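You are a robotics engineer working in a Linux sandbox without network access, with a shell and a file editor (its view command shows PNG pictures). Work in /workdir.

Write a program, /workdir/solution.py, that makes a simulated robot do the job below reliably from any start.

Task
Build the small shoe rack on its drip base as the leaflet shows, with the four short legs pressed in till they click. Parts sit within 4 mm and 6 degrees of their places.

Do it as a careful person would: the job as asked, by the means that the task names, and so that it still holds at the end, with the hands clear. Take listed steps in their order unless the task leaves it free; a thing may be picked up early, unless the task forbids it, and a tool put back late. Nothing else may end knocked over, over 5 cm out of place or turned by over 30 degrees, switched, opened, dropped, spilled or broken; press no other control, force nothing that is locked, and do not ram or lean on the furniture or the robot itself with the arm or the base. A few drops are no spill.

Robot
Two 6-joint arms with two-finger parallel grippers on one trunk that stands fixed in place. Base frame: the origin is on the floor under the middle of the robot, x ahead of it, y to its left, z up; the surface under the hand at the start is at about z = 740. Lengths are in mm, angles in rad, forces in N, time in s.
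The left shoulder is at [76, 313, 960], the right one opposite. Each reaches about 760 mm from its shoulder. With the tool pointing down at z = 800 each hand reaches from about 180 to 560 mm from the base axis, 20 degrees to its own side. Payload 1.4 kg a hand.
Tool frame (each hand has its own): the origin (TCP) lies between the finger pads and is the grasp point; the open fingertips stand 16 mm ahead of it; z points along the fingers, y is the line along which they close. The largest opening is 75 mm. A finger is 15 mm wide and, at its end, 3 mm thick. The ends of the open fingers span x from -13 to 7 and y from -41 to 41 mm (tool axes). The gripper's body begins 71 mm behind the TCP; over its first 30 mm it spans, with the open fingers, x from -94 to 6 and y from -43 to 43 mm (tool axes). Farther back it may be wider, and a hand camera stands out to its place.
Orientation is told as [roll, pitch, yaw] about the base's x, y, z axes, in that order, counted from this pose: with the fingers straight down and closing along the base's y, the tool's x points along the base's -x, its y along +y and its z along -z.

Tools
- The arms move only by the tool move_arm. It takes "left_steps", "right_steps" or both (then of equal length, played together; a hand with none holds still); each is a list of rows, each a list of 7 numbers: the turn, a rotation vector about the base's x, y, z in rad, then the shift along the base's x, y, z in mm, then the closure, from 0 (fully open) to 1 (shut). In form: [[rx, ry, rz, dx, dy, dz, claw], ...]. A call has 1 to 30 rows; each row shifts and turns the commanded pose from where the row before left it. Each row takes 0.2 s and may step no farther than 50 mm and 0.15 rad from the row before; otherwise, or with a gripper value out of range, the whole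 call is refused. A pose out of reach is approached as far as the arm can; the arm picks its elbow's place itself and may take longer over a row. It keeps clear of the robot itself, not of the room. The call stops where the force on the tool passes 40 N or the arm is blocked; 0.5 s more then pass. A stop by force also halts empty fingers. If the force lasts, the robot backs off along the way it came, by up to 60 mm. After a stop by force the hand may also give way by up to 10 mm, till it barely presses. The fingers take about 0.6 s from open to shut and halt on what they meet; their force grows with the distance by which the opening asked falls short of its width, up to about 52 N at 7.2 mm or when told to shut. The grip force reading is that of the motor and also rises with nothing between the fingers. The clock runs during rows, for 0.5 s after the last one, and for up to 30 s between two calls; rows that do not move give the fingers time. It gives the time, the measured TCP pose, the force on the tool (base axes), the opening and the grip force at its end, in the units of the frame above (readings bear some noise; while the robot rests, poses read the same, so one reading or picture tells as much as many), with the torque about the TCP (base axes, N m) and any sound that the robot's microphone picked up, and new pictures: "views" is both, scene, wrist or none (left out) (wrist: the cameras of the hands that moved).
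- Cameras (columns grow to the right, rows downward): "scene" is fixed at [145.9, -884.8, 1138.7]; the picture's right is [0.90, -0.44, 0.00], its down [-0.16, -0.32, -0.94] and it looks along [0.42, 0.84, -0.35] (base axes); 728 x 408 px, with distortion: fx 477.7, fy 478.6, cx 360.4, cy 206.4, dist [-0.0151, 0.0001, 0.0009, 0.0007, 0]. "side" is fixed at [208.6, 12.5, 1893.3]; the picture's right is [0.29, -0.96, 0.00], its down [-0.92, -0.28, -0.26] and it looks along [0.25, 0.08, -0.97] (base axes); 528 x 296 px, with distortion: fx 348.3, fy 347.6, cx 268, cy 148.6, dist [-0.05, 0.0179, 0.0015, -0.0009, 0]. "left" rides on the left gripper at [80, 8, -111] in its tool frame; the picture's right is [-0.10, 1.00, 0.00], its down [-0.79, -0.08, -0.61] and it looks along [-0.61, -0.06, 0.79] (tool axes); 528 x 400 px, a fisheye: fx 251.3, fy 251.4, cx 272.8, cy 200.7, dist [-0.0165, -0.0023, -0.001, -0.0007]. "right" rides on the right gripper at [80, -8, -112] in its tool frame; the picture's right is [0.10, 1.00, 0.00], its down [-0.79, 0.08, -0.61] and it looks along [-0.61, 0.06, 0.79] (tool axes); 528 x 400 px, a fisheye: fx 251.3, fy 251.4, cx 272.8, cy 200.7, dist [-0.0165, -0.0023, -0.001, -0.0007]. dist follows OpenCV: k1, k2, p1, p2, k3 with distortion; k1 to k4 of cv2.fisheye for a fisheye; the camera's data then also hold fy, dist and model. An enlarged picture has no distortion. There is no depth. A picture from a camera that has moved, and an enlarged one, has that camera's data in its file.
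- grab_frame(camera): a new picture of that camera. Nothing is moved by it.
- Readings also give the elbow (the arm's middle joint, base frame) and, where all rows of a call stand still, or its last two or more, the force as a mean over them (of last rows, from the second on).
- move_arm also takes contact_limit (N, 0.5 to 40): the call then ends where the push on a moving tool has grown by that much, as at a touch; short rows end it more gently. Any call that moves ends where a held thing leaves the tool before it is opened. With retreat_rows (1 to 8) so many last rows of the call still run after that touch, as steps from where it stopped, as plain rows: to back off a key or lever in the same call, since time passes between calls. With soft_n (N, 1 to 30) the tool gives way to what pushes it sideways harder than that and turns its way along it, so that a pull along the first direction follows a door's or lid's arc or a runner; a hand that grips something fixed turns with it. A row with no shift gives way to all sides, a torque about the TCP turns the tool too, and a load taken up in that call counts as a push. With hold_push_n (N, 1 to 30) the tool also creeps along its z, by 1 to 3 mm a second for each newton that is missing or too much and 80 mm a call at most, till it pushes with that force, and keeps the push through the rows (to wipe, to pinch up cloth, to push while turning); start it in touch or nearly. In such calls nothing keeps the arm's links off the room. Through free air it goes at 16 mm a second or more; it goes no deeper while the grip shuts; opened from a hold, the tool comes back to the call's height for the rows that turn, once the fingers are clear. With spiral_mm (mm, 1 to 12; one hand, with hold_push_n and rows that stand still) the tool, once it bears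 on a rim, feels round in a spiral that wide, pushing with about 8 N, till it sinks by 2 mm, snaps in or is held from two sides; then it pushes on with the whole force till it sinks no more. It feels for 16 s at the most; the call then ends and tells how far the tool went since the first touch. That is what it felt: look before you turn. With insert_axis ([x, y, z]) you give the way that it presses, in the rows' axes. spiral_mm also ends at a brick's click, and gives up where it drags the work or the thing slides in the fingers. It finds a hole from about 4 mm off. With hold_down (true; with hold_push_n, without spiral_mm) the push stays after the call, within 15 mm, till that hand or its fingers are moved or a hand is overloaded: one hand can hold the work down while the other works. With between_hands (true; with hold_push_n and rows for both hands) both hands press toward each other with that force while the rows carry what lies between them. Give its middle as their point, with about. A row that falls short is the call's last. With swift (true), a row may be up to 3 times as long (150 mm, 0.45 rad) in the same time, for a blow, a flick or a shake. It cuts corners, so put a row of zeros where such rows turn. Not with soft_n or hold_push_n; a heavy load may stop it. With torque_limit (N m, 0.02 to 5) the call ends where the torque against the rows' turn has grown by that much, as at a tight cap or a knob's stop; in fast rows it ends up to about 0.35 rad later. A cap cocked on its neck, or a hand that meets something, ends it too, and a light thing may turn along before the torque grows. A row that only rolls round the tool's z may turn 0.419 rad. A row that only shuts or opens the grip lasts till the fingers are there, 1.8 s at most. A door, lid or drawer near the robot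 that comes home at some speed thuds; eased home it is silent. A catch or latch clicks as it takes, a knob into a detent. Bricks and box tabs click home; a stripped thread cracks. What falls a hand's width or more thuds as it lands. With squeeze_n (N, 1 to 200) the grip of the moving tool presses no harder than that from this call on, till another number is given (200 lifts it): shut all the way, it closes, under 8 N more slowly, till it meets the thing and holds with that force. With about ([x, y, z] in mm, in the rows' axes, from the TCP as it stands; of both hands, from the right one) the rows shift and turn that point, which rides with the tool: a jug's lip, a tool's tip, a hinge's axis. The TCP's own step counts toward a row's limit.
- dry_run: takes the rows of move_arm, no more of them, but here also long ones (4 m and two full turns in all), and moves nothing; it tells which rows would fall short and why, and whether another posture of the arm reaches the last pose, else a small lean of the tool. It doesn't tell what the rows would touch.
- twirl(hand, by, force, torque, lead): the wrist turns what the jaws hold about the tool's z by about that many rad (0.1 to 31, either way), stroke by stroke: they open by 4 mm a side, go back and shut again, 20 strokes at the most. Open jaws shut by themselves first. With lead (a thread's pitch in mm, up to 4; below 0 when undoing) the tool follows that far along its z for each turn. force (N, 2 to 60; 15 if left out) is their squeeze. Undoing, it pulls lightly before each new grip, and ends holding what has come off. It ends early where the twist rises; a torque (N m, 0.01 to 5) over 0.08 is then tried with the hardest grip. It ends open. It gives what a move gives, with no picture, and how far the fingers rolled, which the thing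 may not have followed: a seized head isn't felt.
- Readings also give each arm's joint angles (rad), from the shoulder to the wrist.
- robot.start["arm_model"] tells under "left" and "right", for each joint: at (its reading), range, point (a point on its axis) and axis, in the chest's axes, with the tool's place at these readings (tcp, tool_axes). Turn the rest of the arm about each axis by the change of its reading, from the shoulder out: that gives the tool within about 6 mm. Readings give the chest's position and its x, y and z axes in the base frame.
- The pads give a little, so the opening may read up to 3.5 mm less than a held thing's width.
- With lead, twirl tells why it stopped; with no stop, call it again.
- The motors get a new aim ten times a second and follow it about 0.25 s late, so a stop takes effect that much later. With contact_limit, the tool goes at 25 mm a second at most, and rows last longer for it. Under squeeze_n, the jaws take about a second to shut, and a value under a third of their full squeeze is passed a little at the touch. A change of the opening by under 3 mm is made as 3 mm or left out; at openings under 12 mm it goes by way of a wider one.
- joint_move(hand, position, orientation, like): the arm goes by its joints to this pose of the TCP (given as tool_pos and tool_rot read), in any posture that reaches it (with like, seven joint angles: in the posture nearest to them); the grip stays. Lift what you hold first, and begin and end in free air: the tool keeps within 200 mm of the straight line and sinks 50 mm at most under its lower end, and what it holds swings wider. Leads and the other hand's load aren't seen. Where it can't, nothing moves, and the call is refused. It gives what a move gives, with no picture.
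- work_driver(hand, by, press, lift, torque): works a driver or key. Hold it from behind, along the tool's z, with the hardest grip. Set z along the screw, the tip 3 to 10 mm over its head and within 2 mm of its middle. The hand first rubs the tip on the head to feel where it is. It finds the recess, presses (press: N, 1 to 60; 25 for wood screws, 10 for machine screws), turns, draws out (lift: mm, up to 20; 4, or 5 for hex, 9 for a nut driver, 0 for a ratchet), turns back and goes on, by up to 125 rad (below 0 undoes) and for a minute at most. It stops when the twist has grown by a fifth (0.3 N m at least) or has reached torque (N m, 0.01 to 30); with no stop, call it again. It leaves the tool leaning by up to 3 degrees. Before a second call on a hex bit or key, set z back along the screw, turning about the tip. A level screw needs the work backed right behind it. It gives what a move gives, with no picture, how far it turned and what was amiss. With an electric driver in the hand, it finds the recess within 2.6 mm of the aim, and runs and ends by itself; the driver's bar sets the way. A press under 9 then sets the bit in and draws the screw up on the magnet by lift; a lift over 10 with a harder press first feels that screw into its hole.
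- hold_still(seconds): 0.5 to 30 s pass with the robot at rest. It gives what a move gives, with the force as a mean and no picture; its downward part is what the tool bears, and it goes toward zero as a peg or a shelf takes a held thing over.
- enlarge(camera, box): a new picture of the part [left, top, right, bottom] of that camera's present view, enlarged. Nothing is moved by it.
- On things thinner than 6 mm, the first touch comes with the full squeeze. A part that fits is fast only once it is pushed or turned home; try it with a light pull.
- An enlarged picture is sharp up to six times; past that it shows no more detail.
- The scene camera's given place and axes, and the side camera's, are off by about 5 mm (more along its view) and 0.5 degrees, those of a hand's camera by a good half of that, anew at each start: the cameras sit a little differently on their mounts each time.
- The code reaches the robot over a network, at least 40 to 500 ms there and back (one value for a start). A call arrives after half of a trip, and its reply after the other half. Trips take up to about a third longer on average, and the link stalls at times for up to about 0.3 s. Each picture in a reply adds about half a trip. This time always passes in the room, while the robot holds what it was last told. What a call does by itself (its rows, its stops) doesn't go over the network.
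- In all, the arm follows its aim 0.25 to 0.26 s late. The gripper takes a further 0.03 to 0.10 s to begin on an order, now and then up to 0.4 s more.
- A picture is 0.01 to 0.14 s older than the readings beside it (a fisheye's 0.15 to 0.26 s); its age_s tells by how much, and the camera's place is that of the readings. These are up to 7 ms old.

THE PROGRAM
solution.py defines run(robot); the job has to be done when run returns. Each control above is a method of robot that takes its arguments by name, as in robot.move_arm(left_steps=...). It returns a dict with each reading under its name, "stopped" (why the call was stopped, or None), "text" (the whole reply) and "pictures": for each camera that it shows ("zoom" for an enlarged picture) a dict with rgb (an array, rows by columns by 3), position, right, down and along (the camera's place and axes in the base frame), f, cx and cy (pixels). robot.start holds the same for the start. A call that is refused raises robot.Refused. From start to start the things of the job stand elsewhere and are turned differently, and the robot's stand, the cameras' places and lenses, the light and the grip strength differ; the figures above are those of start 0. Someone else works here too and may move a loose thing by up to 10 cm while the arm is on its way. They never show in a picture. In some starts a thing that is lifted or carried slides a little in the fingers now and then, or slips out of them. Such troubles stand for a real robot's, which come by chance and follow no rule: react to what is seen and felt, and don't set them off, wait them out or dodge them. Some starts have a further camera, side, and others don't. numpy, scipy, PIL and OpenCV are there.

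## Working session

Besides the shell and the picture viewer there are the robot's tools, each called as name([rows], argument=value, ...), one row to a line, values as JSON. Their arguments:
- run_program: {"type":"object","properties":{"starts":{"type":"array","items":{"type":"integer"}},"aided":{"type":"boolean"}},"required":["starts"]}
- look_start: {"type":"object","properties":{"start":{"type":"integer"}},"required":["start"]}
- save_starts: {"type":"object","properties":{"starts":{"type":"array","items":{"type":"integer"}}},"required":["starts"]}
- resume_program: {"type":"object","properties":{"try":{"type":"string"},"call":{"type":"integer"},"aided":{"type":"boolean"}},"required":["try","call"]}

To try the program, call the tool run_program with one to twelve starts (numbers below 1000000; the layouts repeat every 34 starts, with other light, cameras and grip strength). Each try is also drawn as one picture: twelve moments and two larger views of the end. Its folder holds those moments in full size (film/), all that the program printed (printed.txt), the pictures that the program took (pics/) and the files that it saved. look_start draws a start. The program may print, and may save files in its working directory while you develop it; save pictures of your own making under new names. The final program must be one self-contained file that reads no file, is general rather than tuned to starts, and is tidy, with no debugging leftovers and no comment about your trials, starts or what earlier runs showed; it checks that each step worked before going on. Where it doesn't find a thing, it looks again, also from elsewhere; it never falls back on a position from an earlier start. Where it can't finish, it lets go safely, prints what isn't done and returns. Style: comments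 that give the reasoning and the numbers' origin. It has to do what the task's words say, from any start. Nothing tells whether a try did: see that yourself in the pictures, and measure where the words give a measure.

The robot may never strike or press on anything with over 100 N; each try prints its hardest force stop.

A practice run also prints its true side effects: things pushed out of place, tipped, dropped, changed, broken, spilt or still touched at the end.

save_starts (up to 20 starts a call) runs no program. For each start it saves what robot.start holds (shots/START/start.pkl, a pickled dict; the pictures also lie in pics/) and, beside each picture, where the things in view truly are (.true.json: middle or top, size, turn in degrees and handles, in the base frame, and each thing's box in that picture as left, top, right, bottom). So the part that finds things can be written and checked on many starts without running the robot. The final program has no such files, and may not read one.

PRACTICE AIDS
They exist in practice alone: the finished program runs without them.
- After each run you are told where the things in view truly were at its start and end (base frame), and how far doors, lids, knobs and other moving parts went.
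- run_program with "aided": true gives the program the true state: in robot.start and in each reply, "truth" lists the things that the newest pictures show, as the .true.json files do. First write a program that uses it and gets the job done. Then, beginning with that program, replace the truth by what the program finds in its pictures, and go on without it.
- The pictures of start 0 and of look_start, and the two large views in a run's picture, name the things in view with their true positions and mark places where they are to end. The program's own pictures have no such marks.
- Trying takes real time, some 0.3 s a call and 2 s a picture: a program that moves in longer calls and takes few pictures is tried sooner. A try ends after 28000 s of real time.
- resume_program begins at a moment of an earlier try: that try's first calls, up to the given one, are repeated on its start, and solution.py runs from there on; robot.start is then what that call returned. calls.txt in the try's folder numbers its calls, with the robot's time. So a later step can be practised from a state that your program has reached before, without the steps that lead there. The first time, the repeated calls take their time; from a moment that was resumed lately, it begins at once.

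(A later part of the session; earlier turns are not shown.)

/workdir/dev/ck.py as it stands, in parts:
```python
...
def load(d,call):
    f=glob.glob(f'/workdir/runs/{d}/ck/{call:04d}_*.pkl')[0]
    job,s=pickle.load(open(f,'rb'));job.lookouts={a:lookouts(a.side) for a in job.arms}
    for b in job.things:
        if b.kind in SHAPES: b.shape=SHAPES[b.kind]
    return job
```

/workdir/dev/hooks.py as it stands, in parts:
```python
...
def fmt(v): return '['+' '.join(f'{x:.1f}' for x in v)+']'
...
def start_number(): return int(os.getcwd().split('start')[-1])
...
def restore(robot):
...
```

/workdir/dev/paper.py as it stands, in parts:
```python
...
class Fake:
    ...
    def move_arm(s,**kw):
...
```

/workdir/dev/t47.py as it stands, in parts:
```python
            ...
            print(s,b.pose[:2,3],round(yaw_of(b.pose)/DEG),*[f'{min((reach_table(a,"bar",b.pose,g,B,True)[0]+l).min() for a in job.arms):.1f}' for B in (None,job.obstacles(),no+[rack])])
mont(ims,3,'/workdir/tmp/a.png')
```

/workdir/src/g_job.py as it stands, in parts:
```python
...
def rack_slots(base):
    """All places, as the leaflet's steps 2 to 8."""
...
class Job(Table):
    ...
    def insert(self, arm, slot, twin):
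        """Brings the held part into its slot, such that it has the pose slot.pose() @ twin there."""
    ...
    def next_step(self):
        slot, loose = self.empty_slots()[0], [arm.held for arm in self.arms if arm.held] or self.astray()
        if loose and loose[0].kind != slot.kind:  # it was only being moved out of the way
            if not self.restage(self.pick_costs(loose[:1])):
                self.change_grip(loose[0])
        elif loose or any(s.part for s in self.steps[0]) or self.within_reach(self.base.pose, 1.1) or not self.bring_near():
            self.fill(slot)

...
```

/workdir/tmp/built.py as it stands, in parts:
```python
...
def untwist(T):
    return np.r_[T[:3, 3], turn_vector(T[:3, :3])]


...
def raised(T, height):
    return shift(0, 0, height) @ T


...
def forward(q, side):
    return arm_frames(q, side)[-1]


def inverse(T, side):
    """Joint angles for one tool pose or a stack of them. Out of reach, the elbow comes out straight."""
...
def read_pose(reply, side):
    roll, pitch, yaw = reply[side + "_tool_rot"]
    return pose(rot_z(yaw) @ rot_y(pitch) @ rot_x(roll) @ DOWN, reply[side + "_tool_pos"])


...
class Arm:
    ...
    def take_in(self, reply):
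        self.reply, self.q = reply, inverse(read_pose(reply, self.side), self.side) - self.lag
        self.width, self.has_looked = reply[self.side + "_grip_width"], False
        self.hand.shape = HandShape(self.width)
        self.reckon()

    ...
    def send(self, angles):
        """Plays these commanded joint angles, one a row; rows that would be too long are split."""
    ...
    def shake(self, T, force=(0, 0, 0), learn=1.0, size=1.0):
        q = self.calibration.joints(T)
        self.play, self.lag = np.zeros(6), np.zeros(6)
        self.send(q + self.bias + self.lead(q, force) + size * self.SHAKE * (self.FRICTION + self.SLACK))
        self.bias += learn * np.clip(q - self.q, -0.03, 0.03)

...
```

```bash
cd /workdir; grep -E "go l|shake l|Trying|^==" runs/026_start3/printed.txt | sed -n 20,110p | cut -c1-190
```

```text
    [106] go l [533.5 107.4 782.7] err [-8.3 -7.1 -2.3 0.9 1.5 0.0] q [-0.4   0.83  1.48  0.34 -0.11 -0.19] t 250.2
    [109] shake l [531.1 106.2 782.7] err [-1.6 -3.1 1.3 0.1 0.5 -0.1] F [-2.  2. -0.] ()
    [110] shake l [531.1 106.2 782.7] err [-0.2 2.2 -1.9 0.1 -0.0 0.2] F [-1. -0.  0.] ()
== drag cost 0.8 left [158.  73.  34.] z[-0.38 -0.32 -0.87] -> [629. -10.] 96
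    [133] go l [562.4 129.4 782.7] err [6.0 -2.4 2.2 0.6 -0.8 -3.6] q [-0.3   0.93  1.28  0.45 -0.22 -0.42] t 293.9
    [136] shake l [563.2 129.4 782.7] err [3.0 1.3 0.5 0.6 -0.2 -1.5] F [ 0. -1. -0.] ()
    [137] shake l [563.2 129.4 782.7] err [-1.0 -0.4 -3.1 0.1 0.1 -0.0] F [-0.  0. -0.] ()
    [140] shake l [579.3 114.1 773.8] err [0.2 -0.1 0.5 -0.1 -0.2 -0.1] F [-0. -0.  0.] ()
== leg cost 1.3 right [ 0.  0. 42.] z[ 0.87  0.   -0.5 ] 
Trying anew: something is in the right hand's way.
== leg cost 5.8 right [ 0.  0. 42.] z[ 0.87  0.   -0.5 ] 
Trying anew: something is in the right hand's way.
== leg cost 6.0 left [ 0.  0. 51.] z[ 0.64  0.   -0.77] HANDOVER [500.   0. 900.] z[ 0.84 -0.48 -0.26] [ 0.  0. 51.] z[ 0.87  0.   -0.5 ]
    [181] go l [479.8 315.6 829.0] err [-8.9 2.0 -4.8 0.5 3.4 0.0] q [ 0.03  0.36  2.15 -0.01  0.    0.01] t 390.4
    [184] shake l [479.5 316.3 837.0] err [-5.0 0.1 -1.8 0.3 1.5 -0.0] F [ 0. -0. -1.] ()
    [185] shake l [479.5 316.3 837.0] err [-1.6 0.8 -1.9 -0.1 0.3 -0.0] F [-2. -0. -0.] ()
    [190] go l [500.0 0.0 900.0] err [-4.6 2.9 -4.0 1.0 2.5 -2.6] q [-0.5   0.57  2.23 -0.92 -0.05  1.62] t 412.6
== leg cost 1.2 right [ 0.  0. 51.] z[ 0.87  0.   -0.5 ] 
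    [205] go l [583.1 -75.5 894.3] err [7.5 1.6 -1.4 0.2 -0.5 0.8] q [-0.68  0.96  1.02  0.21  0.26  0.13] t 457.5
    [228] go l [653.4 -10.9 918.1] err [0.4 -0.6 2.6 0.4 -0.2 -0.7] q [-0.42  0.99  0.94  0.18 -0.16  0.52] t 508.1
    [245] go l [625.2 -32.9 956.1] err [2.8 -1.3 -2.9 -2.1 -2.5 0.6] q [-0.49  0.86  1.05  0.22 -0.38 -0.9 ] t 546.9
    [262] go l [552.6 6.8 867.2] err [3.2 -0.6 -12.7 -2.6 -2.3 0.5] q [-0.51  0.69  1.74 -0.17 -0.34 -1.36] t 587.2
== leg cost 0.9 left [ 0.  0. 42.] z[ 0.77  0.   -0.64] 
    [277] go l [490.0 271.4 836.0] err [7.1 1.1 -3.8 0.9 0.2 0.5] q [-0.1   0.37  2.26 -0.36  0.1   0.1 ] t 624.5
    [280] shake l [459.5 271.2 796.1] err [2.4 0.2 0.9 0.2 -0.5 -0.2] F [-1.  1. -0.] ()
    [281] shake l [459.5 271.2 796.1] err [-0.0 -1.1 -0.3 0.1 0.0 0.0] F [ 0. -0. -0.] ()
    [286] go l [681.7 152.4 824.8] err [4.7 3.7 5.3 0.1 -0.1 0.3] q [-0.26  1.05  1.04  0.18  0.11  0.13] t 646.3
    [287] shake l [681.7 152.4 824.8] err [1.0 0.9 -2.1 -0.1 0.1 -0.0] F [ 2. -0. -0.] ()
    [294] shake l [681.2 153.2 818.4] err [-1.1 -1.5 -0.4 -0.1 0.1 -0.2] F [-1. -0. -0.] ()
    [295] shake l [681.2 153.2 818.4] err [1.8 0.8 6.5 0.0 -0.4 0.1] F [-4.  1.  0.] ()
    [296] shake l [681.2 153.2 818.4] err [-0.1 -0.9 -2.1 0.0 0.1 -0.1] F [ 2. -1. -0.] ()
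    [298] shake l [681.2 153.2 805.0] err [-1.0 0.1 -5.2 0.0 0.1 -0.1] F [1. 0. 1.] ((0, 0, -3),)
    [299] shake l [681.2 153.2 796.9] err [-0.4 0.3 -6.3 0.0 0.1 -0.1] F [-1.  0.  3.] ((0, 0, -5),)
    [300] shake l [681.2 153.2 790.4] err [-0.7 -0.5 -1.2 -0.0 -0.1 -0.2] F [-5.  2.  7.] ((0, 0, -7),)
== leg cost 1.3 left [ 0.  0. 42.] z[ 0.87  0.   -0.5 ] 
    [307] go l [464.9 235.7 797.0] err [-7.4 -2.2 0.9 0.3 -0.4 -0.1] q [-0.14  0.47  2.59 -0.97 -0.1  -0.02] t 703.5
    [312] shake l [502.3 225.8 788.0] err [0.2 0.4 0.8 0.0 -0.2 -0.1] F [-0. -1.  1.] ()
    [315] go l [578.8 -171.9 824.8] err [3.6 1.7 6.3 -0.1 -0.4 -0.0] q [-0.71  1.27  0.73  0.08 -0.17 -0.05] t 722.3
    [316] shake l [578.8 -171.9 824.8] err [1.7 3.4 -2.4 0.5 0.5 -0.0] F [ 3. -3.  0.] ()
    [322] shake l [579.0 -172.4 817.9] err [-0.1 -2.4 2.8 -0.2 -0.3 -0.2] F [ 1. -1. -1.] ()
    [323] shake l [579.0 -172.4 817.9] err [-1.8 1.0 -7.2 0.2 0.3 0.2] F [ 1. -0. -1.] ()
    [324] shake l [579.0 -172.4 817.9] err [-0.0 -0.3 1.6 -0.1 -0.1 -0.3] F [ 1. -1. -0.] ()
    [326] shake l [579.0 -172.4 805.1] err [0.6 0.0 1.6 -0.0 0.2 -0.0] F [ 1. -2.  3.] ((0, 0, -3),)
    [327] shake l [579.0 -172.4 803.7] err [-1.9 0.5 -10.9 0.3 0.4 -0.1] F [ 1. -2. -0.] ((0, 0, -5),)
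    [328] shake l [579.0 -172.4 789.9] err [-1.1 -0.9 -1.5 -0.1 0.8 -0.2] F [-4.  3.  9.] ((0, 0, -7),)
== leg cost 0.8 left [ 0.  0. 42.] z[ 0.64  0.   -0.77] 
    [336] go l [437.4 362.0 797.5] err [1.9 -2.5 -2.1 0.0 -0.6 0.2] q [ 0.18  0.36  2.37 -0.29 -0.1  -0.09] t 776.2
    [339] shake l [436.8 361.9 797.5] err [0.4 -0.2 -1.2 0.0 0.1 0.2] F [-0.  0. -0.] ()
    [344] go l [542.1 135.1 825.7] err [0.7 3.8 3.3 0.2 0.6 -0.2] q [-0.32  0.64  1.7   0.11 -0.04 -0.01] t 792.7
    [345] shake l [542.1 135.1 825.7] err [-0.6 2.0 -2.6 0.1 0.7 -0.2] F [ 0. -0. -0.] ()
    [351] shake l [541.8 136.4 819.6] err [-2.6 -1.2 -2.4 -0.1 0.2 -0.3] F [ 1.  0. -0.] ()
    [352] shake l [541.8 136.4 819.6] err [2.2 2.0 1.5 0.1 -0.1 0.2] F [-1.  0.  0.] ()
    [353] shake l [541.8 136.4 819.6] err [-1.1 -2.1 0.3 -0.1 -0.2 -0.1] F [ 2. -1. -0.] ()
    [355] shake l [541.8 136.4 805.3] err [-0.5 -0.4 -7.5 0.1 0.3 0.1] F [ 3. -1. -1.] ((0, 0, -3),)
    [356] shake l [541.8 136.4 794.8] err [-0.5 0.9 -3.5 0.0 -0.1 -0.3] F [-0. -0.  4.] ((0, 0, -5),)
    [357] shake l [541.8 136.4 791.6] err [-0.1 0.9 -1.2 0.1 0.1 -0.0] F [-2.  0.  9.] ((0, 0, -7),)
== bar cost 1.0 right [ 0.  0. 27.] z[ 0.   -0.64 -0.77] 
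    [374] go l [632.8 -12.2 909.3] err [4.3 5.3 4.0 -2.1 -2.1 0.4] q [-0.45  0.87  1.17  0.13 -0.42 -1.05] t 873.9
== bar cost 3.4 left [ 0.  0. 27.] z[ 0.    0.64 -0.77] 
    [393] go l [469.1 420.2 812.1] err [2.2 1.2 -7.5 0.0 2.1 0.1] q [ 0.27  0.46  2.12 -0.1   0.02  0.03] t 916.1
    [397] shake l [484.9 423.7 807.0] err [-0.7 -1.7 -4.0 0.0 0.6 -0.3] F [-1.  1. -0.] ()
    [398] shake l [484.9 423.7 807.0] err [2.9 1.7 4.0 0.3 -0.4 -0.1] F [ 0. -0.  0.] ()
    [403] go l [611.6 144.1 848.5] err [1.2 4.4 1.9 -0.7 1.3 0.1] q [-0.33  0.88  1.17  0.46  0.28  0.42] t 940.6
    [404] shake l [611.6 144.1 848.5] err [-1.8 2.5 -3.5 -0.2 1.2 0.3] F [-3.  2. -0.] ()
    [412] shake l [612.1 144.7 842.6] err [0.5 -2.0 3.3 0.0 -0.4 -0.1] F [0. 1. 0.] ()
    [413] shake l [612.1 144.7 842.6] err [-1.1 1.5 -4.1 -0.0 0.4 -0.0] F [ 0.  1. -0.] ()
    [414] shake l [612.1 144.7 842.6] err [1.7 0.3 2.8 0.1 -0.3 0.0] F [ 1.  0. -1.] ()
    [416] shake l [612.1 144.7 829.7] err [-0.6 -0.6 -11.8 -0.0 0.2 -0.2] F [ 2. -0.  1.] ((0, 0, -3),)
    [417] shake l [612.1 144.7 814.9] err [-0.5 -0.9 -0.9 -0.0 0.0 -0.3] F [0. 2. 5.] ((0, 0, -5),)
== rod cost 0.8 right [-0. -1.  3.] z[ 0.    0.34 -0.94] 
    [438] go l [630.2 130.5 947.8] err [-4.7 8.7 0.7 1.4 0.1 -1.5] q [-0.12  0.68  1.4   0.08 -0.46  0.63] t 1024.0
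    [459] go l [633.5 210.1 849.7] err [6.2 0.5 -3.4 -2.7 1.1 0.8] q [-0.21  1.03  0.86  0.77  0.4   1.11] t 1067.2
    [482] go l [602.6 145.6 912.9] err [1.7 -0.8 -5.7 -1.5 0.9 0.6] q [-0.39  0.81  1.08  0.69  0.58  1.02] t 1114.9
    [499] go l [522.4 155.7 916.5] err [-1.4 1.5 -1.5 2.3 -3.9 0.3] q [-0.25  0.37  1.81  0.18 -0.18 -0.01] t 1151.2
Trying anew: the rod doesn't go in.
== rod cost 0.3 right [-0. -1.  3.] z[ 0.    0.34 -0.94] 
    [525] go l [629.8 129.9 948.5] err [-1.9 3.2 3.0 1.8 -1.7 -0.6] q [-0.14  0.67  1.42  0.03 -0.43  0.64] t 1205.9
== rod cost 0.8 right [-0. -1.  3.] z[ 0.    0.5  -0.87] 
    [551] go l [531.6 140.1 897.7] err [3.7 6.1 -9.4 0.4 -1.5 1.0] q [-0.38  0.42  1.9  -0.05  0.11 -0.23] t 1267.4
== rod cost 0.8 right [-0. -1.  3.] z[ 0.    0.5  -0.87] 
    [586] go l [485.8 83.7 898.9] err [4.5 3.7 0.5 0.5 0.2 -0.8] q [-0.28  0.42  1.92 -0.03 -0.47  0.36] t 1348.4
    [602] go l [585.1 180.7 886.5] err [4.4 -0.5 -1.7 -2.4 1.8 -0.2] q [-0.24  0.6   1.57  0.24  0.25  0.93] t 1384.5
== post cost 4.8 left [ 0.  0. 94.] z[ 0.64  0.   -0.77] HANDOVER [500.   0. 900.] z[ 0.84 -0.48 -0.26] [ 0.  0. 94.] z[ 0.87  0.   -0.5 ]
    [621] go l [642.2 404.8 912.0] err [7.1 -1.8 4.8 1.0 -1.5 0.2] q [0.14 0.87 0.96 0.59 0.1  0.13] t 1427.1
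    [626] shake l [642.1 405.1 840.0] err [-1.1 -0.4 -2.7 -0.1 0.3 -0.0] F [ 0.  0. -1.] ()
    [630] go l [500.0 0.0 900.0] err [-11.3 4.8 -0.0 0.5 1.6 -4.1] q [-0.5   0.56  2.26 -0.96 -0.08  1.61] t 1449.8
== post cost 0.6 right [ 0.  0. 94.] z[ 0.87  0.   -0.5 ] 
    [646] go l [625.1 -33.0 954.5] err [6.9 -4.0 5.1 -2.2 -4.2 1.0] q [-0.5   0.86  1.04  0.21 -0.36 -0.9 ] t 1496.3
== post cost 0.8 left [ 0.  0. 94.] z[ 0.77  0.   -0.64] 
    [670] go l [653.6 359.8 904.0] err [8.2 0.2 -9.1 0.9 -0.2 0.1] q [ 0.1   0.79  1.27  0.2  -0.05 -0.03] t 1551.7
    [673] shake l [623.6 360.6 848.1] err [2.8 0.5 -1.2 0.4 -0.1 -0.1] F [0. 0. 0.] ()
```

```bash
cd /workdir; export OMP_NUM_THREADS=1 OPENBLAS_NUM_THREADS=1; cat > tmp/t50.py <<'E'
import sys;sys.path.insert(0,'/workdir/dev')
from hooks import *
import __main__
for f in sorted(glob.glob(f'/workdir/runs/{sys.argv[1]}/ck/*.pkl')):
    job,s=pickle.load(open(f,'rb'))
    out=[]
    for a in job.arms:
        T=forward(a.q,a.side);C=forward(a.q+a.bias,a.side)
        out.append(f"{a.side[0]} q{np.round(a.q,1)} bias{np.round(a.bias*1000)} p{np.round((C-T)[:3,3])} r{np.round(untwist(inv(T)@C)[3:]/DEG,1)}")
    print(os.path.basename(f)[:4],out[int(sys.argv[2])])
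E
python3 tmp/t50.py 026_start3 0; echo; python3 tmp/t50.py 026_start9 0 | head -24; sed -n 100,108p runs/026_start3/calls.txt | cut -c1-400
```

```text
0034 l q[-0.9  0.3  1.5  1.1  0.4 -0.7] bias[ 3. -2. -1. -5. -1. -6.] p[ 1. -0.  1.] r[-0.2 -0.3  0. ]
0056 l q[-0.2  0.9  1.3  0.6 -0.4 -0.6] bias[ 5. -6. -5. 36.  7. -6.] p[-5.  5.  2.] r[ 0.3  1.3 -0.4]
0076 l q[0.3 0.5 1.9 0.1 0.  0. ] bias[-2. -1. -6.  1. -3. -2.] p[ 2. -1.  2.] r[ 0.3 -0.3  0.2]
0105 l q[-0.4  0.8  1.5  0.3 -0.2 -0.4] bias[-13.   4. -16.  29. -50. -42.] p[ -7. -12.   1.] r[ 3.4 -0.5  2.8]
0132 l q[-0.3  1.1  0.9  0.8 -0.4 -0.8] bias[  15.   34.  -81.   65.  -79. -126.] p[ 5. -3.  5.] r[ 3.2 -2.8  6.1]
0160 l q[-0.2  0.7  1.7  0.2 -0.3 -0.5] bias[ 17.  -1. -15.  62. -58. -75.] p[-7.  3.  2.] r[3.7 0.5 2.6]
0171 l q[ 0.5 -0.1  1.6  1.2 -0.1 -0.3] bias[ 21.  -1.  -4.  44. -61. -72.] p[-7. -5. -0.] r[3.5 1.1 2.7]
0178 l q[ 0.5 -0.1  1.6  1.2 -0.1 -0.3] bias[ 21.  -1.  -4.  44. -61. -72.] p[-7. -5. -0.] r[3.5 1.1 2.7]
0201 l q[ 0.4 -0.1  1.7  1.  -0.1 -0.2] bias[ 14.  12.  -2. -37. -46. -62.] p[10.  4.  0.] r[ 1.8 -2.1  3.1]
0274 l q[-0.5  0.7  1.7 -0.2 -0.3 -1.4] bias[  7.  -4.  -7. -17. -45. -75.] p[ 5. -6. 12.] r[-1.2 -2.5  4.6]
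0305 l q[-0.3  1.   1.2  0.1  0.1  0.1] bias[  9. -45.  49. -42. -59. -65.] p[-1. -1. 14.] r[ 3.2 -1.8  3.2]
0333 l q[-0.7  1.1  1.1 -0.1 -0.2 -0. ] bias[ 10. -32.  26. -26. -64. -61.] p[-0. -1. 16.] r[ 3.1 -2.1  3.6]
0360 l q[-0.3  0.6  1.7  0.1 -0.  -0. ] bias[ 12. -37.  27. -19. -64. -66.] p[-1. -1. 11.] r[ 3.2 -1.8  3.3]
0389 l q[-0.4  0.9  1.2  0.1 -0.4 -1.1] bias[ 14.  -4.  -9.  17. -61. -77.] p[0. 0. 6.] r[ 1.4 -2.5  3.9]
0423 l q[-0.4  0.8  1.3  0.4  0.3  0.4] bias[  3. -60.  74. -70. -42. -73.] p[-2. -2. 13.] r[ 3.3 -1.9  3.2]
0522 l q[-0.3  0.4  1.9  0.1 -0.2 -0. ] bias[  8. -48.  72. -82. -32. -75.] p[-3.  2.  7.] r[ 1.3 -3.4  4.5]
0538 l q[-0.1  0.7  1.4  0.  -0.4  0.6] bias[  8. -35.  59. -77. -38. -57.] p[-4.  2.  9.] r[ 3.1 -1.3  4.4]
0572 l q[-0.4  0.4  1.9 -0.1  0.1 -0.2] bias[ 17. -28.  23. -41. -66. -69.] p[ 3. -1. 11.] r[ 2.3 -3.3  3.2]
0617 l q[-0.2  0.6  1.6  0.2  0.3  0.9] bias[  6. -41.  41. -59. -44. -67.] p[ 0. -2. 13.] r[ 3.9 -0.2  2.8]
0642 l q[ 0.4 -0.1  1.7  1.  -0.1 -0.2] bias[  6. -14.  16. -54. -42. -63.] p[9. 1. 5.] r[ 1.4 -3.4  3.6]
0667 l q[-0.5  0.9  1.   0.2 -0.4 -0.9] bias[  9.   3.  -2. -36. -54. -72.] p[ 5. -4.  9.] r[ 0.  -3.3  4.6]
0699 l q[-0.3  0.8  1.2  0.3  0.1  0.1] bias[ 12. -51.  56. -47. -64. -68.] p[-2.  0. 14.] r[ 3.3 -2.   3.3]
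0726 l q[-0.8  1.   0.9  0.   0.1  0.1] bias[  9. -52.  58. -48. -62. -58.] p[-3.  1. 19.] r[ 3.2 -2.2  3. ]
0759 l q[-0.3  0.4  1.8  0.3 -0.  -0. ] bias[ 21. -35.  15.  -7. -70. -70.] p[-1.  2. 12.] r[ 3.1 -1.7  3.2]
0791 l q[-0.8  0.5  1.6  0.2  0.2 -1.6] bias[ 15. -16. -21.  29. -57. -62.] p[ 2. -3. 11.] r[-0.4 -2.6  2.9]
0810 l q[ 0.4 -0.1  1.6  1.1 -0.1 -0.2] bias[ 29.  -5. -29.  33. -69. -77.] p[-3. -0.  9.] r[ 3. -1.  3.]
0842 l q[-0.4  0.6  1.2  0.5  0.4  0.4] bias[  7. -59.  63. -61. -46. -75.] p[-3.  0. 15.] r[ 3.2 -2.   3. ]
0873 l q[-0.1  0.4  1.6  0.   0.2  1.5] bias[  7. -36.  42. -57. -46. -69.] p[-6. -3. 11.] r[3.  2.1 3.4]
0909 l q[-0.2  0.3  1.6  0.2 -0.   1.2] bias[  3. -31.  37. -57. -39. -62.] p[-4. -3.  9.] r[3.5 0.7 3.6]
0948 l q[-0.2  0.1  1.8  0.3  0.   1.2] bias[  8. -33.  37. -55. -39. -66.] p[-3. -1.  8.] r[3.4 0.5 3.4]
0960 l q[ 0.2  0.8  1.2  0.9 -0.7 -1.5] bias[  11.   29.  -77.   59.  -19. -112.] p[10.  5.  7.] r[ 0.1 -0.9  5.5]
0970 l q[ 0.4  1.1  0.9  1.  -1.  -1.9] bias[   6.   76. -191.  173.    0. -162.] p[ 7.  5. 11.] r[ 1.3 -0.5  6.3]
0994 l q[ 0.4 -0.1  1.6  1.2 -0.1 -0.3] bias[  26.    2.  -65.  131.  -58. -107.] p[-18.  -6.  12.] r[3.8 2.5 4.3]
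1020 l q[-0.4  0.9  0.6  1.1 -0.4  1.1] bias[  9. -16. -47. 113. -40. -89.] p[-18.   9.  17.] r[-1.   3.   3.4]
1027 l q[-0.4  1.1  0.3  1.4 -0.5  1. ] bias[  9. -16. -47. 113. -40. -89.] p[-20.  10.  17.] r[-0.7  3.   3.3]
1037 l q[ 0.4  1.4  0.3  1.4 -1.1 -1.8] bias[  31. -112.   49.   17.   56.  -92.] p[-1. 24. 40.] r[-1.8  3.9  6.7]
1047 l q[-0.1 -0.   2.   0.3 -0.3  0.4] bias[  32. -102.   13.   49.   56.  -99.] p[-10.  25.  22.] r[-3.3 -4.   5.1]
1055 l q[-0.   0.3  1.4  0.9 -0.4  0.2] bias[  35.  -83.  -14.   73.   37. -126.] p[-15.  26.  27.] r[-2.9 -2.4  6.2]
1067 l q[-0.7  0.2  1.7  1.   0.7 -1.6] bias[  38.  -97.  -31.   64.   57. -147.] p[ 2. 22. 47.] r[-1.1  3.9  4.5]
1083 l q[-0.5  0.2  1.8 -0.2  0.8  0.1] bias[  32. -104.   -2.   71.   58. -119.] p[-17.  37.  40.] r[-5.1 -1.   5. ]
1087 l q[-0.5  0.2  1.9 -0.2  0.8  0.1] bias[  32. -104.   -2.   71.   58. -119.] p[-17.  37.  40.] r[-5.  -1.1  5. ]

0022 l q[-0.3  0.4  1.4  1.3 -0.5  1.6] bias[-1. -0. -3. -2.  0. -1.] p[ 1. -1.  1.] r[0.2 0.  0.3]
0050 l q[-0.2  1.   1.1  0.4 -0.  -0.1] bias[ 2. -6. -9.  2. -0. -1.] p[3. 1. 6.] r[-0.1 -0.7  0. ]
0071 l q[ 0.5 -0.1  1.6  1.1 -0.1 -0.3] bias[-1.  5. -8. -1. -1.  0.] p[2. 1. 1.] r[ 0.  -0.2  0. ]
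0090 l q[-0.7  0.7  1.8 -0.4 -0.2 -1.3] bias[ 1.  2. -4. -6. -2. -1.] p[ 1. -1.  1.] r[-0.3 -0.2  0.1]
0117 l q[-0.3  0.5  2.  -0.1  0.  -0.1] bias[ 0. -3. -4. -2.  4. -0.] p[2. 0. 3.] r[-0.3 -0.5  0. ]
0145 l q[-0.8  1.   1.   0.4 -0.  -0.1] bias[-2. -7. -4. -0.  5. -0.] p[ 1. -2.  6.] r[-0.2 -0.6  0.1]
0170 l q[-0.3  0.8  1.2  0.6  0.1  0.2] bias[-3. -6. -2. -3.  9. -1.] p[ 2. -1.  5.] r[-0.3 -0.7  0.1]
0201 l q[-0.3  1.   1.2  0.3 -0.8  1.1] bias[ -3.   5. -10.   5.   0.   1.] p[ 0. -2.  0.] r[-0.   0.2  0. ]
0250 l q[ 0.1  0.7  1.5  0.4 -0.8  0.1] bias[ -3.   2. -10.   5.   4.   2.] p[ 1. -1.  2.] r[-0.1 -0.   0.1]
0278 l q[-0.2  0.8  1.1  0.7  0.4  0.4] bias[ -4.   7. -14.   6.   8.   2.] p[ 1. -2.  1.] r[-0.2 -0.3  0.1]
0307 l q[-0.2  0.4  1.7  0.3 -0.2  0. ] bias[ -4.   4. -10.   4.   2.  -1.] p[ 2. -2.  1.] r[ 0.  -0.1  0.3]
0336 l q[-0.2  0.8  1.   0.5 -0.1 -0.1] bias[ -3.  -0. -17.   7.   6.  -1.] p[ 2. -1.  6.] r[-0.3 -0.5  0.2]
0372 l q[-0.7  1.1  0.9 -0.3  0.1 -0. ] bias[ -1.  -4. -20.   8.   4.  -3.] p[ 1. -1. 10.] r[-0.2 -0.8  0.1]
0402 l q[-0.3  0.2  1.9  0.2 -0.  -0.1] bias[-5.  1. -6. -1. 12.  1.] p[ 1. -1.  2.] r[-0.5 -0.3  0.1]
0428 l q[-0.8  0.7  1.3  0.2 -0.  -0.1] bias[-2. -1. -8. -2.  4. -1.] p[ 1. -2.  4.] r[-0.2 -0.6  0.1]
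0456 l q[-0.3  0.7  0.9  1.   0.1  0.2] bias[-2. -5.  1. -3.  8. -2.] p[0. 0. 2.] r[-0.3 -0.5  0.2]
0474 l q[-0.5  0.5  2.   0.5  0.5  1.2] bias[ -2.  10. -14.   7.   5.   4.] p[ 2. -1. -0.] r[-0.2 -0.2 -0.1]
0502 l q[-0.5  0.5  1.1  0.6 -0.7 -1.3] bias[-4.  4. -1. -3.  3.  2.] p[-0. -2. -1.] r[0.1 0.  0. ]
0552 l q[ 0.   0.6  1.   1.  -0.9 -0.1] bias[-6. -6.  9. -1.  8.  5.] p[-2. -2. -1.] r[-0.2  0.3 -0.2]
0591 l q[ 0.1  0.5  1.3  0.7 -0.4  0.8] bias[-4.  0.  1.  1.  4. -0.] p[-0. -2. -1.] r[-0.2  0.1  0.2]
0623 l q[-0.3  0.6  0.9  1.2 -0.1 -0.2] bias[-6. -1.  2. -6.  6.  2.] p[ 0. -2.  0.] r[-0.2 -0.2  0.2]
0656 l q[-0.3  0.6  0.8  1.   0.2  0.2] bias[ -5.   7. -19.   9.   9.   2.] p[ 1. -2.  2.] r[-0.3 -0.2  0.1]
0681 l q[ 0.5 -0.1  1.6  1.1 -0.1 -0.3] bias[ -8.   5. -10.   6.   0.   1.] p[ 2. -2.  1.] r[0.2 0.1 0.3]
100 237.9 s grab_frame
101 240.2 s move_arm
102 240.3 s grab_frame
103 242.2 s move_arm
104 244.1 s move_arm
105 245.7 s move_arm
106 250.2 s move_arm
107 250.3 s grab_frame
108 252.8 s move_arm
```

```bash
cd /workdir; cat > solution.py <<'E'
import sys;sys.path.insert(0,'/workdir/dev')
from hooks import *
def run(robot):
    job=restore(robot)
    a=job.arms[0]
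    class Loud:
        def __init__(s,r): s.r=r
        def __getattr__(s,k):
            def f(**kw):
                r=getattr(s.r,k)(**kw)
                if k=='move_arm':
                    L=[l for l in r['text'].split('\n') if not re.match(r'(right_|left_tool|left_ft|left_wrist|left_grip|left_joint|left_elbow|chest|truth|time|\s*$)',l)]
                    M=read_pose(r,'left')
                    print('      RAW',len(kw['left_steps']),'lead',fmt(way(M,a.command)*D6),'tq',r['left_wrist_torque'],L)
                return r
            return f
    a.robot=Loud(a.robot)
    job.steps=job.steps or rack_slots(job.base)
    job.next_step()
    a.bias*=0
    for _ in range(2): a.shake(a.pose,learn=0)
    print(a.reply['text'][:1500])
E
```

```text
(no output)
```

resume_program(try="026_start3", call=76, aided=true)

```text
start 3: the program crashed; ended at 194 s after 0 calls; force stops 0; side effects: none; picture: runs/029_start3/film.png
truly, at the start (base frame, mm): drip base middle [700.0, -23.0, 754.0], turned -81.0 degrees; long post middle [647.0, 401.0, 811.0], turned -76.0 degrees; long post middle [658.0, 356.0, 811.0], turned -76.0 degrees; long post middle [669.0, 311.0, 811.0], turned -76.0 degrees; long post middle [680.0, 265.0, 811.0], turned -76.0 degrees; side bar middle [454.0, 72.0, 762.0], turned 0.0 degrees; side bar middle [438.0, -122.0, 762.0], turned -180.0 degrees; shelf rod middle [525.0, -308.0, 763.0], turned -2.0 degrees; shelf rod middle [524.0, -346.0, 763.0], turned -2.0 degrees; shelf rod middle [523.0, -384.0, 763.0], turned -2.0 degrees; side bar middle [517.0, 43.0, 762.0], turned 175.0 degrees; side bar middle [500.0, -168.0, 762.0], turned 162.0 degrees; shelf rod middle [522.0, -422.0, 763.0], turned -2.0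 degrees; shelf rod middle [521.0, -460.0, 763.0], turned -2.0 degrees; shelf rod middle [520.0, -498.0, 763.0], turned -2.0 degrees; hoop handle middle [542.0, 303.0, 784.0], turned 14.0 degrees
truly, at the end (base frame, mm): drip base middle [683.0, -6.0, 754.0], turned -85.0 degrees; long post middle [647.0, 401.0, 811.0], turned -76.0 degrees; long post middle [658.0, 356.0, 811.0], turned -76.0 degrees; long post middle [669.0, 311.0, 811.0], turned -76.0 degrees; long post middle [680.0, 265.0, 811.0], turned -76.0 degrees; side bar middle [454.0, 72.0, 762.0], turned 0.0 degrees; side bar middle [438.0, -122.0, 762.0], turned -180.0 degrees; shelf rod middle [525.0, -308.0, 763.0], turned -2.0 degrees; shelf rod middle [524.0, -346.0, 763.0], turned -2.0 degrees; shelf rod middle [523.0, -384.0, 763.0], turned -2.0 degrees; side bar middle [489.0, 420.0, 762.0], turned -76.0 degrees; side bar middle [500.0, -168.0, 762.0], turned 162.0 degrees; shelf rod middle [522.0, -422.0, 763.0], turned -2.0 degrees; shelf rod middle [521.0, -460.0, 763.0], turned -2.0 degrees; shelf rod middle [520.0, -498.0, 763.0], turned -2.0 degrees; hoop handle middle [542.0, 303.0, 784.0], turned 14.0 degrees
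Traceback (most recent call last):
  File "solution.py", line 4, in run
    job=restore(robot)
  File "/workdir/dev/hooks.py", line 84, in restore
    f=sorted(glob.glob(f'/workdir/runs/*_start{start_number()}/ck/*_{t:.1f}.pkl'))[-1];print('RESTORE',f)
      ~~~~~~~~~~~~~~~~~~~~~~~~~~~~~~~~~~~~~~~~~~~~~~~~~~~~~~~~~~~~~~~~~~~~~~~~~~~~^^^^
IndexError: list index out of range
```

```bash
cd /workdir; sed -n 73,79p runs/026_start3/calls.txt; python3 - <<'E'
import sys;sys.path.insert(0,'/workdir/tmp');from ed import Ed
with Ed('dev/hooks.py') as e:
    e.rep("""    f=sorted(glob.glob(f'/workdir/runs/*_start{start_number()}/ck/*_{t:.1f}.pkl'))[-1];print('RESTORE',f)""",
"""    src=open('/workdir/dev/from.txt').read().split()[0]
    f=min(glob.glob(f'/workdir/runs/{src}_start{start_number()}/ck/*.pkl'),key=lambda f:abs(float(f[:-4].split('_')[-1])-t));print('RESTORE',f,t)""")
E
echo 026 > dev/from.txt
```

```text
73 189.4 s move_arm
74 191.0 s move_arm
75 193.3 s move_arm
76 193.4 s grab_frame
77 198.2 s move_arm
78 204.6 s move_arm
79 204.7 s grab_frame
```

resume_program(try="026_start3", call=76, aided=true)

```text
start 3: the program ran to its end; ended at 246 s after 29 calls; force stops 0; side effects: none; picture: runs/030_start3/film.png
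truly, at the start (base frame, mm): drip base middle [700.0, -23.0, 754.0], turned -81.0 degrees; long post middle [647.0, 401.0, 811.0], turned -76.0 degrees; long post middle [658.0, 356.0, 811.0], turned -76.0 degrees; long post middle [669.0, 311.0, 811.0], turned -76.0 degrees; long post middle [680.0, 265.0, 811.0], turned -76.0 degrees; side bar middle [454.0, 72.0, 762.0], turned 0.0 degrees; side bar middle [438.0, -122.0, 762.0], turned -180.0 degrees; shelf rod middle [525.0, -308.0, 763.0], turned -2.0 degrees; shelf rod middle [524.0, -346.0, 763.0], turned -2.0 degrees; shelf rod middle [523.0, -384.0, 763.0], turned -2.0 degrees; side bar middle [517.0, 43.0, 762.0], turned 175.0 degrees; side bar middle [500.0, -168.0, 762.0], turned 162.0 degrees; shelf rod middle [522.0, -422.0, 763.0], turned -2.0 degrees; shelf rod middle [521.0, -460.0, 763.0], turned -2.0 degrees; shelf rod middle [520.0, -498.0, 763.0], turned -2.0 degrees; hoop handle middle [542.0, 303.0, 784.0], turned 14.0 degrees
truly, at the end (base frame, mm): drip base middle [655.0, -48.0, 754.0], turned -77.0 degrees; long post middle [647.0, 401.0, 811.0], turned -76.0 degrees; long post middle [658.0, 356.0, 811.0], turned -76.0 degrees; long post middle [669.0, 311.0, 811.0], turned -76.0 degrees; long post middle [680.0, 265.0, 811.0], turned -76.0 degrees; side bar middle [454.0, 72.0, 762.0], turned 0.0 degrees; side bar middle [438.0, -122.0, 762.0], turned -180.0 degrees; shelf rod middle [525.0, -308.0, 763.0], turned -2.0 degrees; shelf rod middle [524.0, -346.0, 763.0], turned -2.0 degrees; shelf rod middle [523.0, -384.0, 763.0], turned -2.0 degrees; side bar middle [489.0, 420.0, 762.0], turned -76.0 degrees; side bar middle [500.0, -168.0, 762.0], turned 162.0 degrees;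 shelf rod middle [522.0, -422.0, 763.0], turned -2.0 degrees; shelf rod middle [521.0, -460.0, 763.0], turned -2.0 degrees; shelf rod middle [520.0, -498.0, 763.0], turned -2.0 degrees; hoop handle middle [542.0, 303.0, 784.0], turned 14.0 degrees
F [4. 2. 0.] 
      find hand fit [594. 148.] 136 hit 312/446 worst 0.00
    * drag [ 4.5  5.4  0.   0.   0.  -0.2]
    [87] line l [583.9 136.6 775.2] err [5.1 8.1 -0.0 0.6 -0.3 0.8] F [5. 2. 1.] 
      find hand fit [589. 145.] 136 hit 325/459 worst 0.00
    * drag [6.8 9.9 0.  0.  0.  0.6]
    [89] line l [578.9 130.1 774.9] err [2.6 9.8 -0.2 0.5 -0.0 1.9] F [5. 3. 1.] 
      find hand fit [582. 140.] 138 hit 332/472 worst 0.00
    * drag [ 7.6 13.6  0.   0.   0.   1.9]
    [91] line l [574.0 123.4 774.7] err [3.5 12.5 -0.0 0.6 0.2 2.4] F [4. 5. 1.] 
      find hand fit [578. 136.] 138 hit 346/482 worst 0.00
    * drag [10.2 16.9  0.   0.   0.   2.5]
    [93] line l [569.1 117.1 774.7] err [1.4 4.7 0.1 0.4 -0.2 1.8] F [4. 4. 0.] 
      find hand fit [570. 122.] 137 hit 334/478 worst 0.00
    * drag [9.9 9.9 0.  0.  0.  3.3]
    [95] line l [564.0 111.0 774.7] err [-0.2 -1.7 0.1 0.3 -0.2 1.1] F [4. 4. 0.] 
      find hand fit [564. 109.] 135 hit 323/454 worst 0.00
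    * drag [10.3  4.2  0.   0.   0.   4. ]
    [97] line l [558.9 105.3 774.7] err [1.1 1.8 -0.3 0.5 -0.5 0.1] F [ 4.  4. -1.] 
      find hand fit [560. 107.] 130 hit 321/449 worst 0.00
    * drag [13.2  8.7  0.   0.   0.   4.6]
    [99] line l [553.7 99.8 774.3] err [-1.2 -0.1 0.1 0.8 0.0 -0.7] F [ 5.  2. -0.] 
      find hand fit [553. 100.] 125 hit 294/424 worst 0.00
    * drag [14.2  8.6  0.   0.   0.   6. ]
    [102] open l 38 -> 38.4 [-3.3 -8.6 0.2 -0.2 -0.1 -1.9]
    [103] line l [549.3 91.2 798.1] err [-9.6 -18.3 -3.9 -1.0 1.1 -3.7] F [-2.  1. -2.] 
    [104] shake l [539.7 72.9 794.3] err [-2.1 0.7 -1.5 0.1 0.1 0.1] F [ 0. -1. -1.] ()
    [105] shake l [537.6 73.7 792.8] err [-2.6 1.5 -3.2 0.3 0.3 -0.1] F [-1. -0. -1.] ()
time: 246.0
left_tool_pos: [534.9, 68.9, 791.5]
left_tool_rot: [0.03, -0.491, -0.991]
left_ft_force: [-1.2, -0.1, -0.8]
left_wrist_torque: [0.02, -0.03, 0.0]
left_grip_width: 38.0
left_gripper_force: 0.0
left_joint angles: [0.421, 0.906, 0.0, 1.3, 0.497, 1.339, -0.513]
left_elbow: [268.2, 207.0, 1122.9]
right_tool_pos: [349.3, -430.7, 1061.1]
right_tool_rot: [0.007, -0.531, -0.187]
right_ft_force: [0.8, 0.3, 0.5]
right_wrist_torque: [-0.02, 0.02, -0.01]
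right_grip_width: 0.0
right_gripper_force: 35.5
right_joint angles: [-0.468, -0.098, 0.0, 1.634, 1.096, 1.424, -0.244]
right_elbow: [55.0, -297.1, 1223.0]
left joints allow a turn about the tool's z of: [1.571, -2.618]
chest position: [-0.3, -0.2, 960.0]
chest axes: [[1.0, 0.0, 0.0], [0.0, 1.0, 0.0], [0.0, 0.0, 1.0]]
```

```bash
cd /workdir; grep -vE "find hand" runs/030_start3/printed.txt | sed -n 1,70p | cut -c1-230
```

```text
RESTORE /workdir/runs/026_start3/ck/0076_193.3.pkl 193.4
CHECKPOINT call 76 t 193.3 pics 26 cpu 1
== drag cost 0.8 left [158.  73.  34.] z[-0.38 -0.32 -0.87] -> [643. -53.] 96
    [77] open l 38 -> 38.4 [-0.2 -0.2 -0.1 -0.0 -0.0 -0.1]
    [78] go l [594.6 148.0 797.8] err [0.1 -1.1 3.6 -0.2 -0.4 -0.4] q [-0.25  1.    1.09  0.58 -0.24 -0.42] t 204.7
  [79] look13 x1 l[-0.2 0.7 0.7 0.0 -0.1 -0.0] base:0.76[0.3 0.7 0.0 0.0 0.0 -0.1] 0.8s
    [80] line l [578.1 163.9 782.7] err [-2.9 -1.0 -3.7 -0.0 0.5 -0.1] F [ 3. -1. -1.] 
    [81] shake l [578.1 163.9 782.7] err [1.0 0.1 0.0 0.0 -0.2 0.1] F [2. 0. 0.] ()
    [82] line l [586.6 156.2 778.3] err [-0.2 -0.3 1.7 -0.0 -0.5 -0.3] F [-3.  1. -0.] 
    [83] line l [594.0 148.3 773.8] err [-0.0 0.5 1.2 0.0 0.1 0.2] F [-3.  0.  0.] 
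    [84] open l 0 -> 24.3 [-0.2 -0.1 0.1 -0.2 -0.0 -0.1]
    [85] line l [589.4 142.1 775.1] err [4.2 5.7 1.0 -0.1 -0.4 0.1] F [4. 2. 0.] 
    * drag [ 4.5  5.4  0.   0.   0.  -0.2]
    [87] line l [583.9 136.6 775.2] err [5.1 8.1 -0.0 0.6 -0.3 0.8] F [5. 2. 1.] 
    * drag [6.8 9.9 0.  0.  0.  0.6]
    [89] line l [578.9 130.1 774.9] err [2.6 9.8 -0.2 0.5 -0.0 1.9] F [5. 3. 1.] 
    * drag [ 7.6 13.6  0.   0.   0.   1.9]
    [91] line l [574.0 123.4 774.7] err [3.5 12.5 -0.0 0.6 0.2 2.4] F [4. 5. 1.] 
    * drag [10.2 16.9  0.   0.   0.   2.5]
    [93] line l [569.1 117.1 774.7] err [1.4 4.7 0.1 0.4 -0.2 1.8] F [4. 4. 0.] 
    * drag [9.9 9.9 0.  0.  0.  3.3]
    [95] line l [564.0 111.0 774.7] err [-0.2 -1.7 0.1 0.3 -0.2 1.1] F [4. 4. 0.] 
    * drag [10.3  4.2  0.   0.   0.   4. ]
    [97] line l [558.9 105.3 774.7] err [1.1 1.8 -0.3 0.5 -0.5 0.1] F [ 4.  4. -1.] 
    * drag [13.2  8.7  0.   0.   0.   4.6]
    [99] line l [553.7 99.8 774.3] err [-1.2 -0.1 0.1 0.8 0.0 -0.7] F [ 5.  2. -0.] 
    * drag [14.2  8.6  0.   0.   0.   6. ]
    [102] open l 38 -> 38.4 [-3.3 -8.6 0.2 -0.2 -0.1 -1.9]
    [103] line l [549.3 91.2 798.1] err [-9.6 -18.3 -3.9 -1.0 1.1 -3.7] F [-2.  1. -2.] 
    [104] shake l [539.7 72.9 794.3] err [-2.1 0.7 -1.5 0.1 0.1 0.1] F [ 0. -1. -1.] ()
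    [105] shake l [537.6 73.7 792.8] err [-2.6 1.5 -3.2 0.3 0.3 -0.1] F [-1. -0. -1.] ()
time: 246.0
left_tool_pos: [534.9, 68.9, 791.5]
left_tool_rot: [0.03, -0.491, -0.991]
left_ft_force: [-1.2, -0.1, -0.8]
left_wrist_torque: [0.02, -0.03, 0.0]
left_grip_width: 38.0
left_gripper_force: 0.0
left_joint angles: [0.421, 0.906, 0.0, 1.3, 0.497, 1.339, -0.513]
left_elbow: [268.2, 207.0, 1122.9]
right_tool_pos: [349.3, -430.7, 1061.1]
right_tool_rot: [0.007, -0.531, -0.187]
right_ft_force: [0.8, 0.3, 0.5]
right_wrist_torque: [-0.02, 0.02, -0.01]
right_grip_width: 0.0
right_gripper_force: 35.5
right_joint angles: [-0.468, -0.098, 0.0, 1.634, 1.096, 1.424, -0.244]
right_elbow: [55.0, -297.1, 1223.0]
left joints allow a turn about the tool's z of: [1.571, -2.618]
chest position: [-0.3, -0.2, 960.0]
chest axes: [[1.0, 0.0, 0.0], [0.0, 1.0, 0.0], [0.0, 0.0, 1.0]]
```

```bash
cd /workdir; cat > solution.py <<'E'
import sys;sys.path.insert(0,'/workdir/dev')
from hooks import *
def run(robot):
    job=restore(robot)
    a=job.arms[0];M0=read_pose(robot.start,'left')
    print('believed lead at ckpt',fmt(way(forward(a.q,'left'),a.command)*D6),'now vs ckpt',fmt(way(forward(a.q,'left'),M0)*D6))
    print(robot.start['text'][:900])
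    c=1-38/75.5
    r=robot.move_arm(left_steps=[[0,0,0,0,0,0,c]]*4);print('open',fmt(way(M0,read_pose(r,'left'))*D6))
    r=robot.move_arm(left_steps=[[0,0,0,0,0,10,c]]*8);print('up',fmt(way(raised(M0,80),read_pose(r,'left'))*D6))
    a.take_in(r);a.command=a0=read_pose(r,'left');a.bias*=0;q=inverse(a0,'left')
    a.send(q+a.SHAKE*(a.FRICTION+a.SLACK));print('shaken',fmt(way(raised(M0,80),read_pose(a.reply,'left'))*D6))
    print(' '*2000)
E
```

```text
(no output)
```

resume_program(try="026_start3", call=105, aided=true)

```text
start 3: the program ran to its end; ended at 253 s after 3 calls; force stops 0; side effects: none; picture: runs/031_start3/film.png
truly, at the start (base frame, mm): drip base middle [700.0, -23.0, 754.0], turned -81.0 degrees; long post middle [647.0, 401.0, 811.0], turned -76.0 degrees; long post middle [658.0, 356.0, 811.0], turned -76.0 degrees; long post middle [669.0, 311.0, 811.0], turned -76.0 degrees; long post middle [680.0, 265.0, 811.0], turned -76.0 degrees; side bar middle [454.0, 72.0, 762.0], turned 0.0 degrees; side bar middle [438.0, -122.0, 762.0], turned -180.0 degrees; shelf rod middle [525.0, -308.0, 763.0], turned -2.0 degrees; shelf rod middle [524.0, -346.0, 763.0], turned -2.0 degrees; shelf rod middle [523.0, -384.0, 763.0], turned -2.0 degrees; side bar middle [517.0, 43.0, 762.0], turned 175.0 degrees; side bar middle [500.0, -168.0, 762.0], turned 162.0 degrees; shelf rod middle [522.0, -422.0, 763.0], turned -2.0 degrees; shelf rod middle [521.0, -460.0, 763.0], turned -2.0 degrees; shelf rod middle [520.0, -498.0, 763.0], turned -2.0 degrees; hoop handle middle [542.0, 303.0, 784.0], turned 14.0 degrees
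truly, at the end (base frame, mm): drip base middle [656.0, -47.0, 754.0], turned -78.0 degrees; long post middle [647.0, 401.0, 811.0], turned -76.0 degrees; long post middle [658.0, 356.0, 811.0], turned -76.0 degrees; long post middle [669.0, 311.0, 811.0], turned -76.0 degrees; long post middle [680.0, 265.0, 811.0], turned -76.0 degrees; side bar middle [454.0, 72.0, 762.0], turned 0.0 degrees; side bar middle [438.0, -122.0, 762.0], turned -180.0 degrees; shelf rod middle [525.0, -308.0, 763.0], turned -2.0 degrees; shelf rod middle [524.0, -346.0, 763.0], turned -2.0 degrees; shelf rod middle [523.0, -384.0, 763.0], turned -2.0 degrees; side bar middle [489.0, 420.0, 762.0], turned -76.0 degrees; side bar middle [500.0, -168.0, 762.0], turned 162.0 degrees; shelf rod middle [522.0, -422.0, 763.0], turned -2.0 degrees; shelf rod middle [521.0, -460.0, 763.0], turned -2.0 degrees; shelf rod middle [520.0, -498.0, 763.0], turned -2.0 degrees; hoop handle middle [542.0, 303.0, 784.0], turned 14.0 degrees
-0.187]
right_ft_force: [-0.8, 0.0, -0.3]
right_wrist_torque: [0.01, 0.05, 0.0]
right_grip_width: 0.0
right_gripper_force: 35.8
right_joint angles: [-0.468, -0.098, 0.0, 1.634, 1.096, 1.424, -0.244]
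right_elbow: [54.9, -297.0, 1222.9]
left joints allow a turn about the tool's z of: [1.571, -2.618]
chest position: [-0.3, -0.2, 960.0]
chest axes: [[1.0, 0.0, 0.0], [0.0, 1.0, 0.0], [0.0, 0.0, 1.0]]
open [-0.1 0.0 0.0 0.0 0.0 0.0]
up [-6.0 2.3 -6.9 0.5 1.3 -0.1]
shaken [-5.6 0.1 2.8 -0.0 0.9 -0.2]
```

resume_program(try="026_start3", call=101, aided=true)

```text
start 3: the program ran to its end; ended at 247 s after 3 calls; force stops 0; side effects: none; picture: runs/032_start3/film.png
truly, at the start (base frame, mm): drip base middle [700.0, -23.0, 754.0], turned -81.0 degrees; long post middle [647.0, 401.0, 811.0], turned -76.0 degrees; long post middle [658.0, 356.0, 811.0], turned -76.0 degrees; long post middle [669.0, 311.0, 811.0], turned -76.0 degrees; long post middle [680.0, 265.0, 811.0], turned -76.0 degrees; side bar middle [454.0, 72.0, 762.0], turned 0.0 degrees; side bar middle [438.0, -122.0, 762.0], turned -180.0 degrees; shelf rod middle [525.0, -308.0, 763.0], turned -2.0 degrees; shelf rod middle [524.0, -346.0, 763.0], turned -2.0 degrees; shelf rod middle [523.0, -384.0, 763.0], turned -2.0 degrees; side bar middle [517.0, 43.0, 762.0], turned 175.0 degrees; side bar middle [500.0, -168.0, 762.0], turned 162.0 degrees; shelf rod middle [522.0, -422.0, 763.0], turned -2.0 degrees; shelf rod middle [521.0, -460.0, 763.0], turned -2.0 degrees; shelf rod middle [520.0, -498.0, 763.0], turned -2.0 degrees; hoop handle middle [542.0, 303.0, 784.0], turned 14.0 degrees
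truly, at the end (base frame, mm): drip base middle [654.0, -48.0, 754.0], turned -77.0 degrees; long post middle [647.0, 401.0, 811.0], turned -76.0 degrees; long post middle [658.0, 356.0, 811.0], turned -76.0 degrees; long post middle [669.0, 311.0, 811.0], turned -76.0 degrees; long post middle [680.0, 265.0, 811.0], turned -76.0 degrees; side bar middle [454.0, 72.0, 762.0], turned 0.0 degrees; side bar middle [438.0, -122.0, 762.0], turned -180.0 degrees; shelf rod middle [525.0, -308.0, 763.0], turned -2.0 degrees; shelf rod middle [524.0, -346.0, 763.0], turned -2.0 degrees; shelf rod middle [523.0, -384.0, 763.0], turned -2.0 degrees; side bar middle [489.0, 420.0, 762.0], turned -76.0 degrees; side bar middle [500.0, -168.0, 762.0], turned 162.0 degrees; shelf rod middle [522.0, -422.0, 763.0], turned -2.0 degrees; shelf rod middle [521.0, -460.0, 763.0], turned -2.0 degrees; shelf rod middle [520.0, -498.0, 763.0], turned -2.0 degrees; hoop handle middle [542.0, 303.0, 784.0], turned 14.0 degrees
orce: [-0.7, 0.0, -0.2]
right_wrist_torque: [0.01, 0.05, 0.0]
right_grip_width: 0.0
right_gripper_force: 35.8
right_joint angles: [-0.468, -0.098, 0.0, 1.634, 1.096, 1.424, -0.244]
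right_elbow: [54.9, -297.0, 1222.9]
left joints allow a turn about the tool's z of: [1.571, -2.618]
chest position: [-0.3, -0.1, 960.0]
chest axes: [[1.0, 0.0, 0.0], [0.0, 1.0, -0.0001], [0.0, 0.0001, 1.0]]
open [-3.0 -9.4 2.4 -0.0 -0.4 -2.4]
up [-13.4 -15.9 -8.9 -0.5 1.6 -3.9]
shaken [-12.7 -18.8 2.1 -1.3 0.9 -4.3]
```

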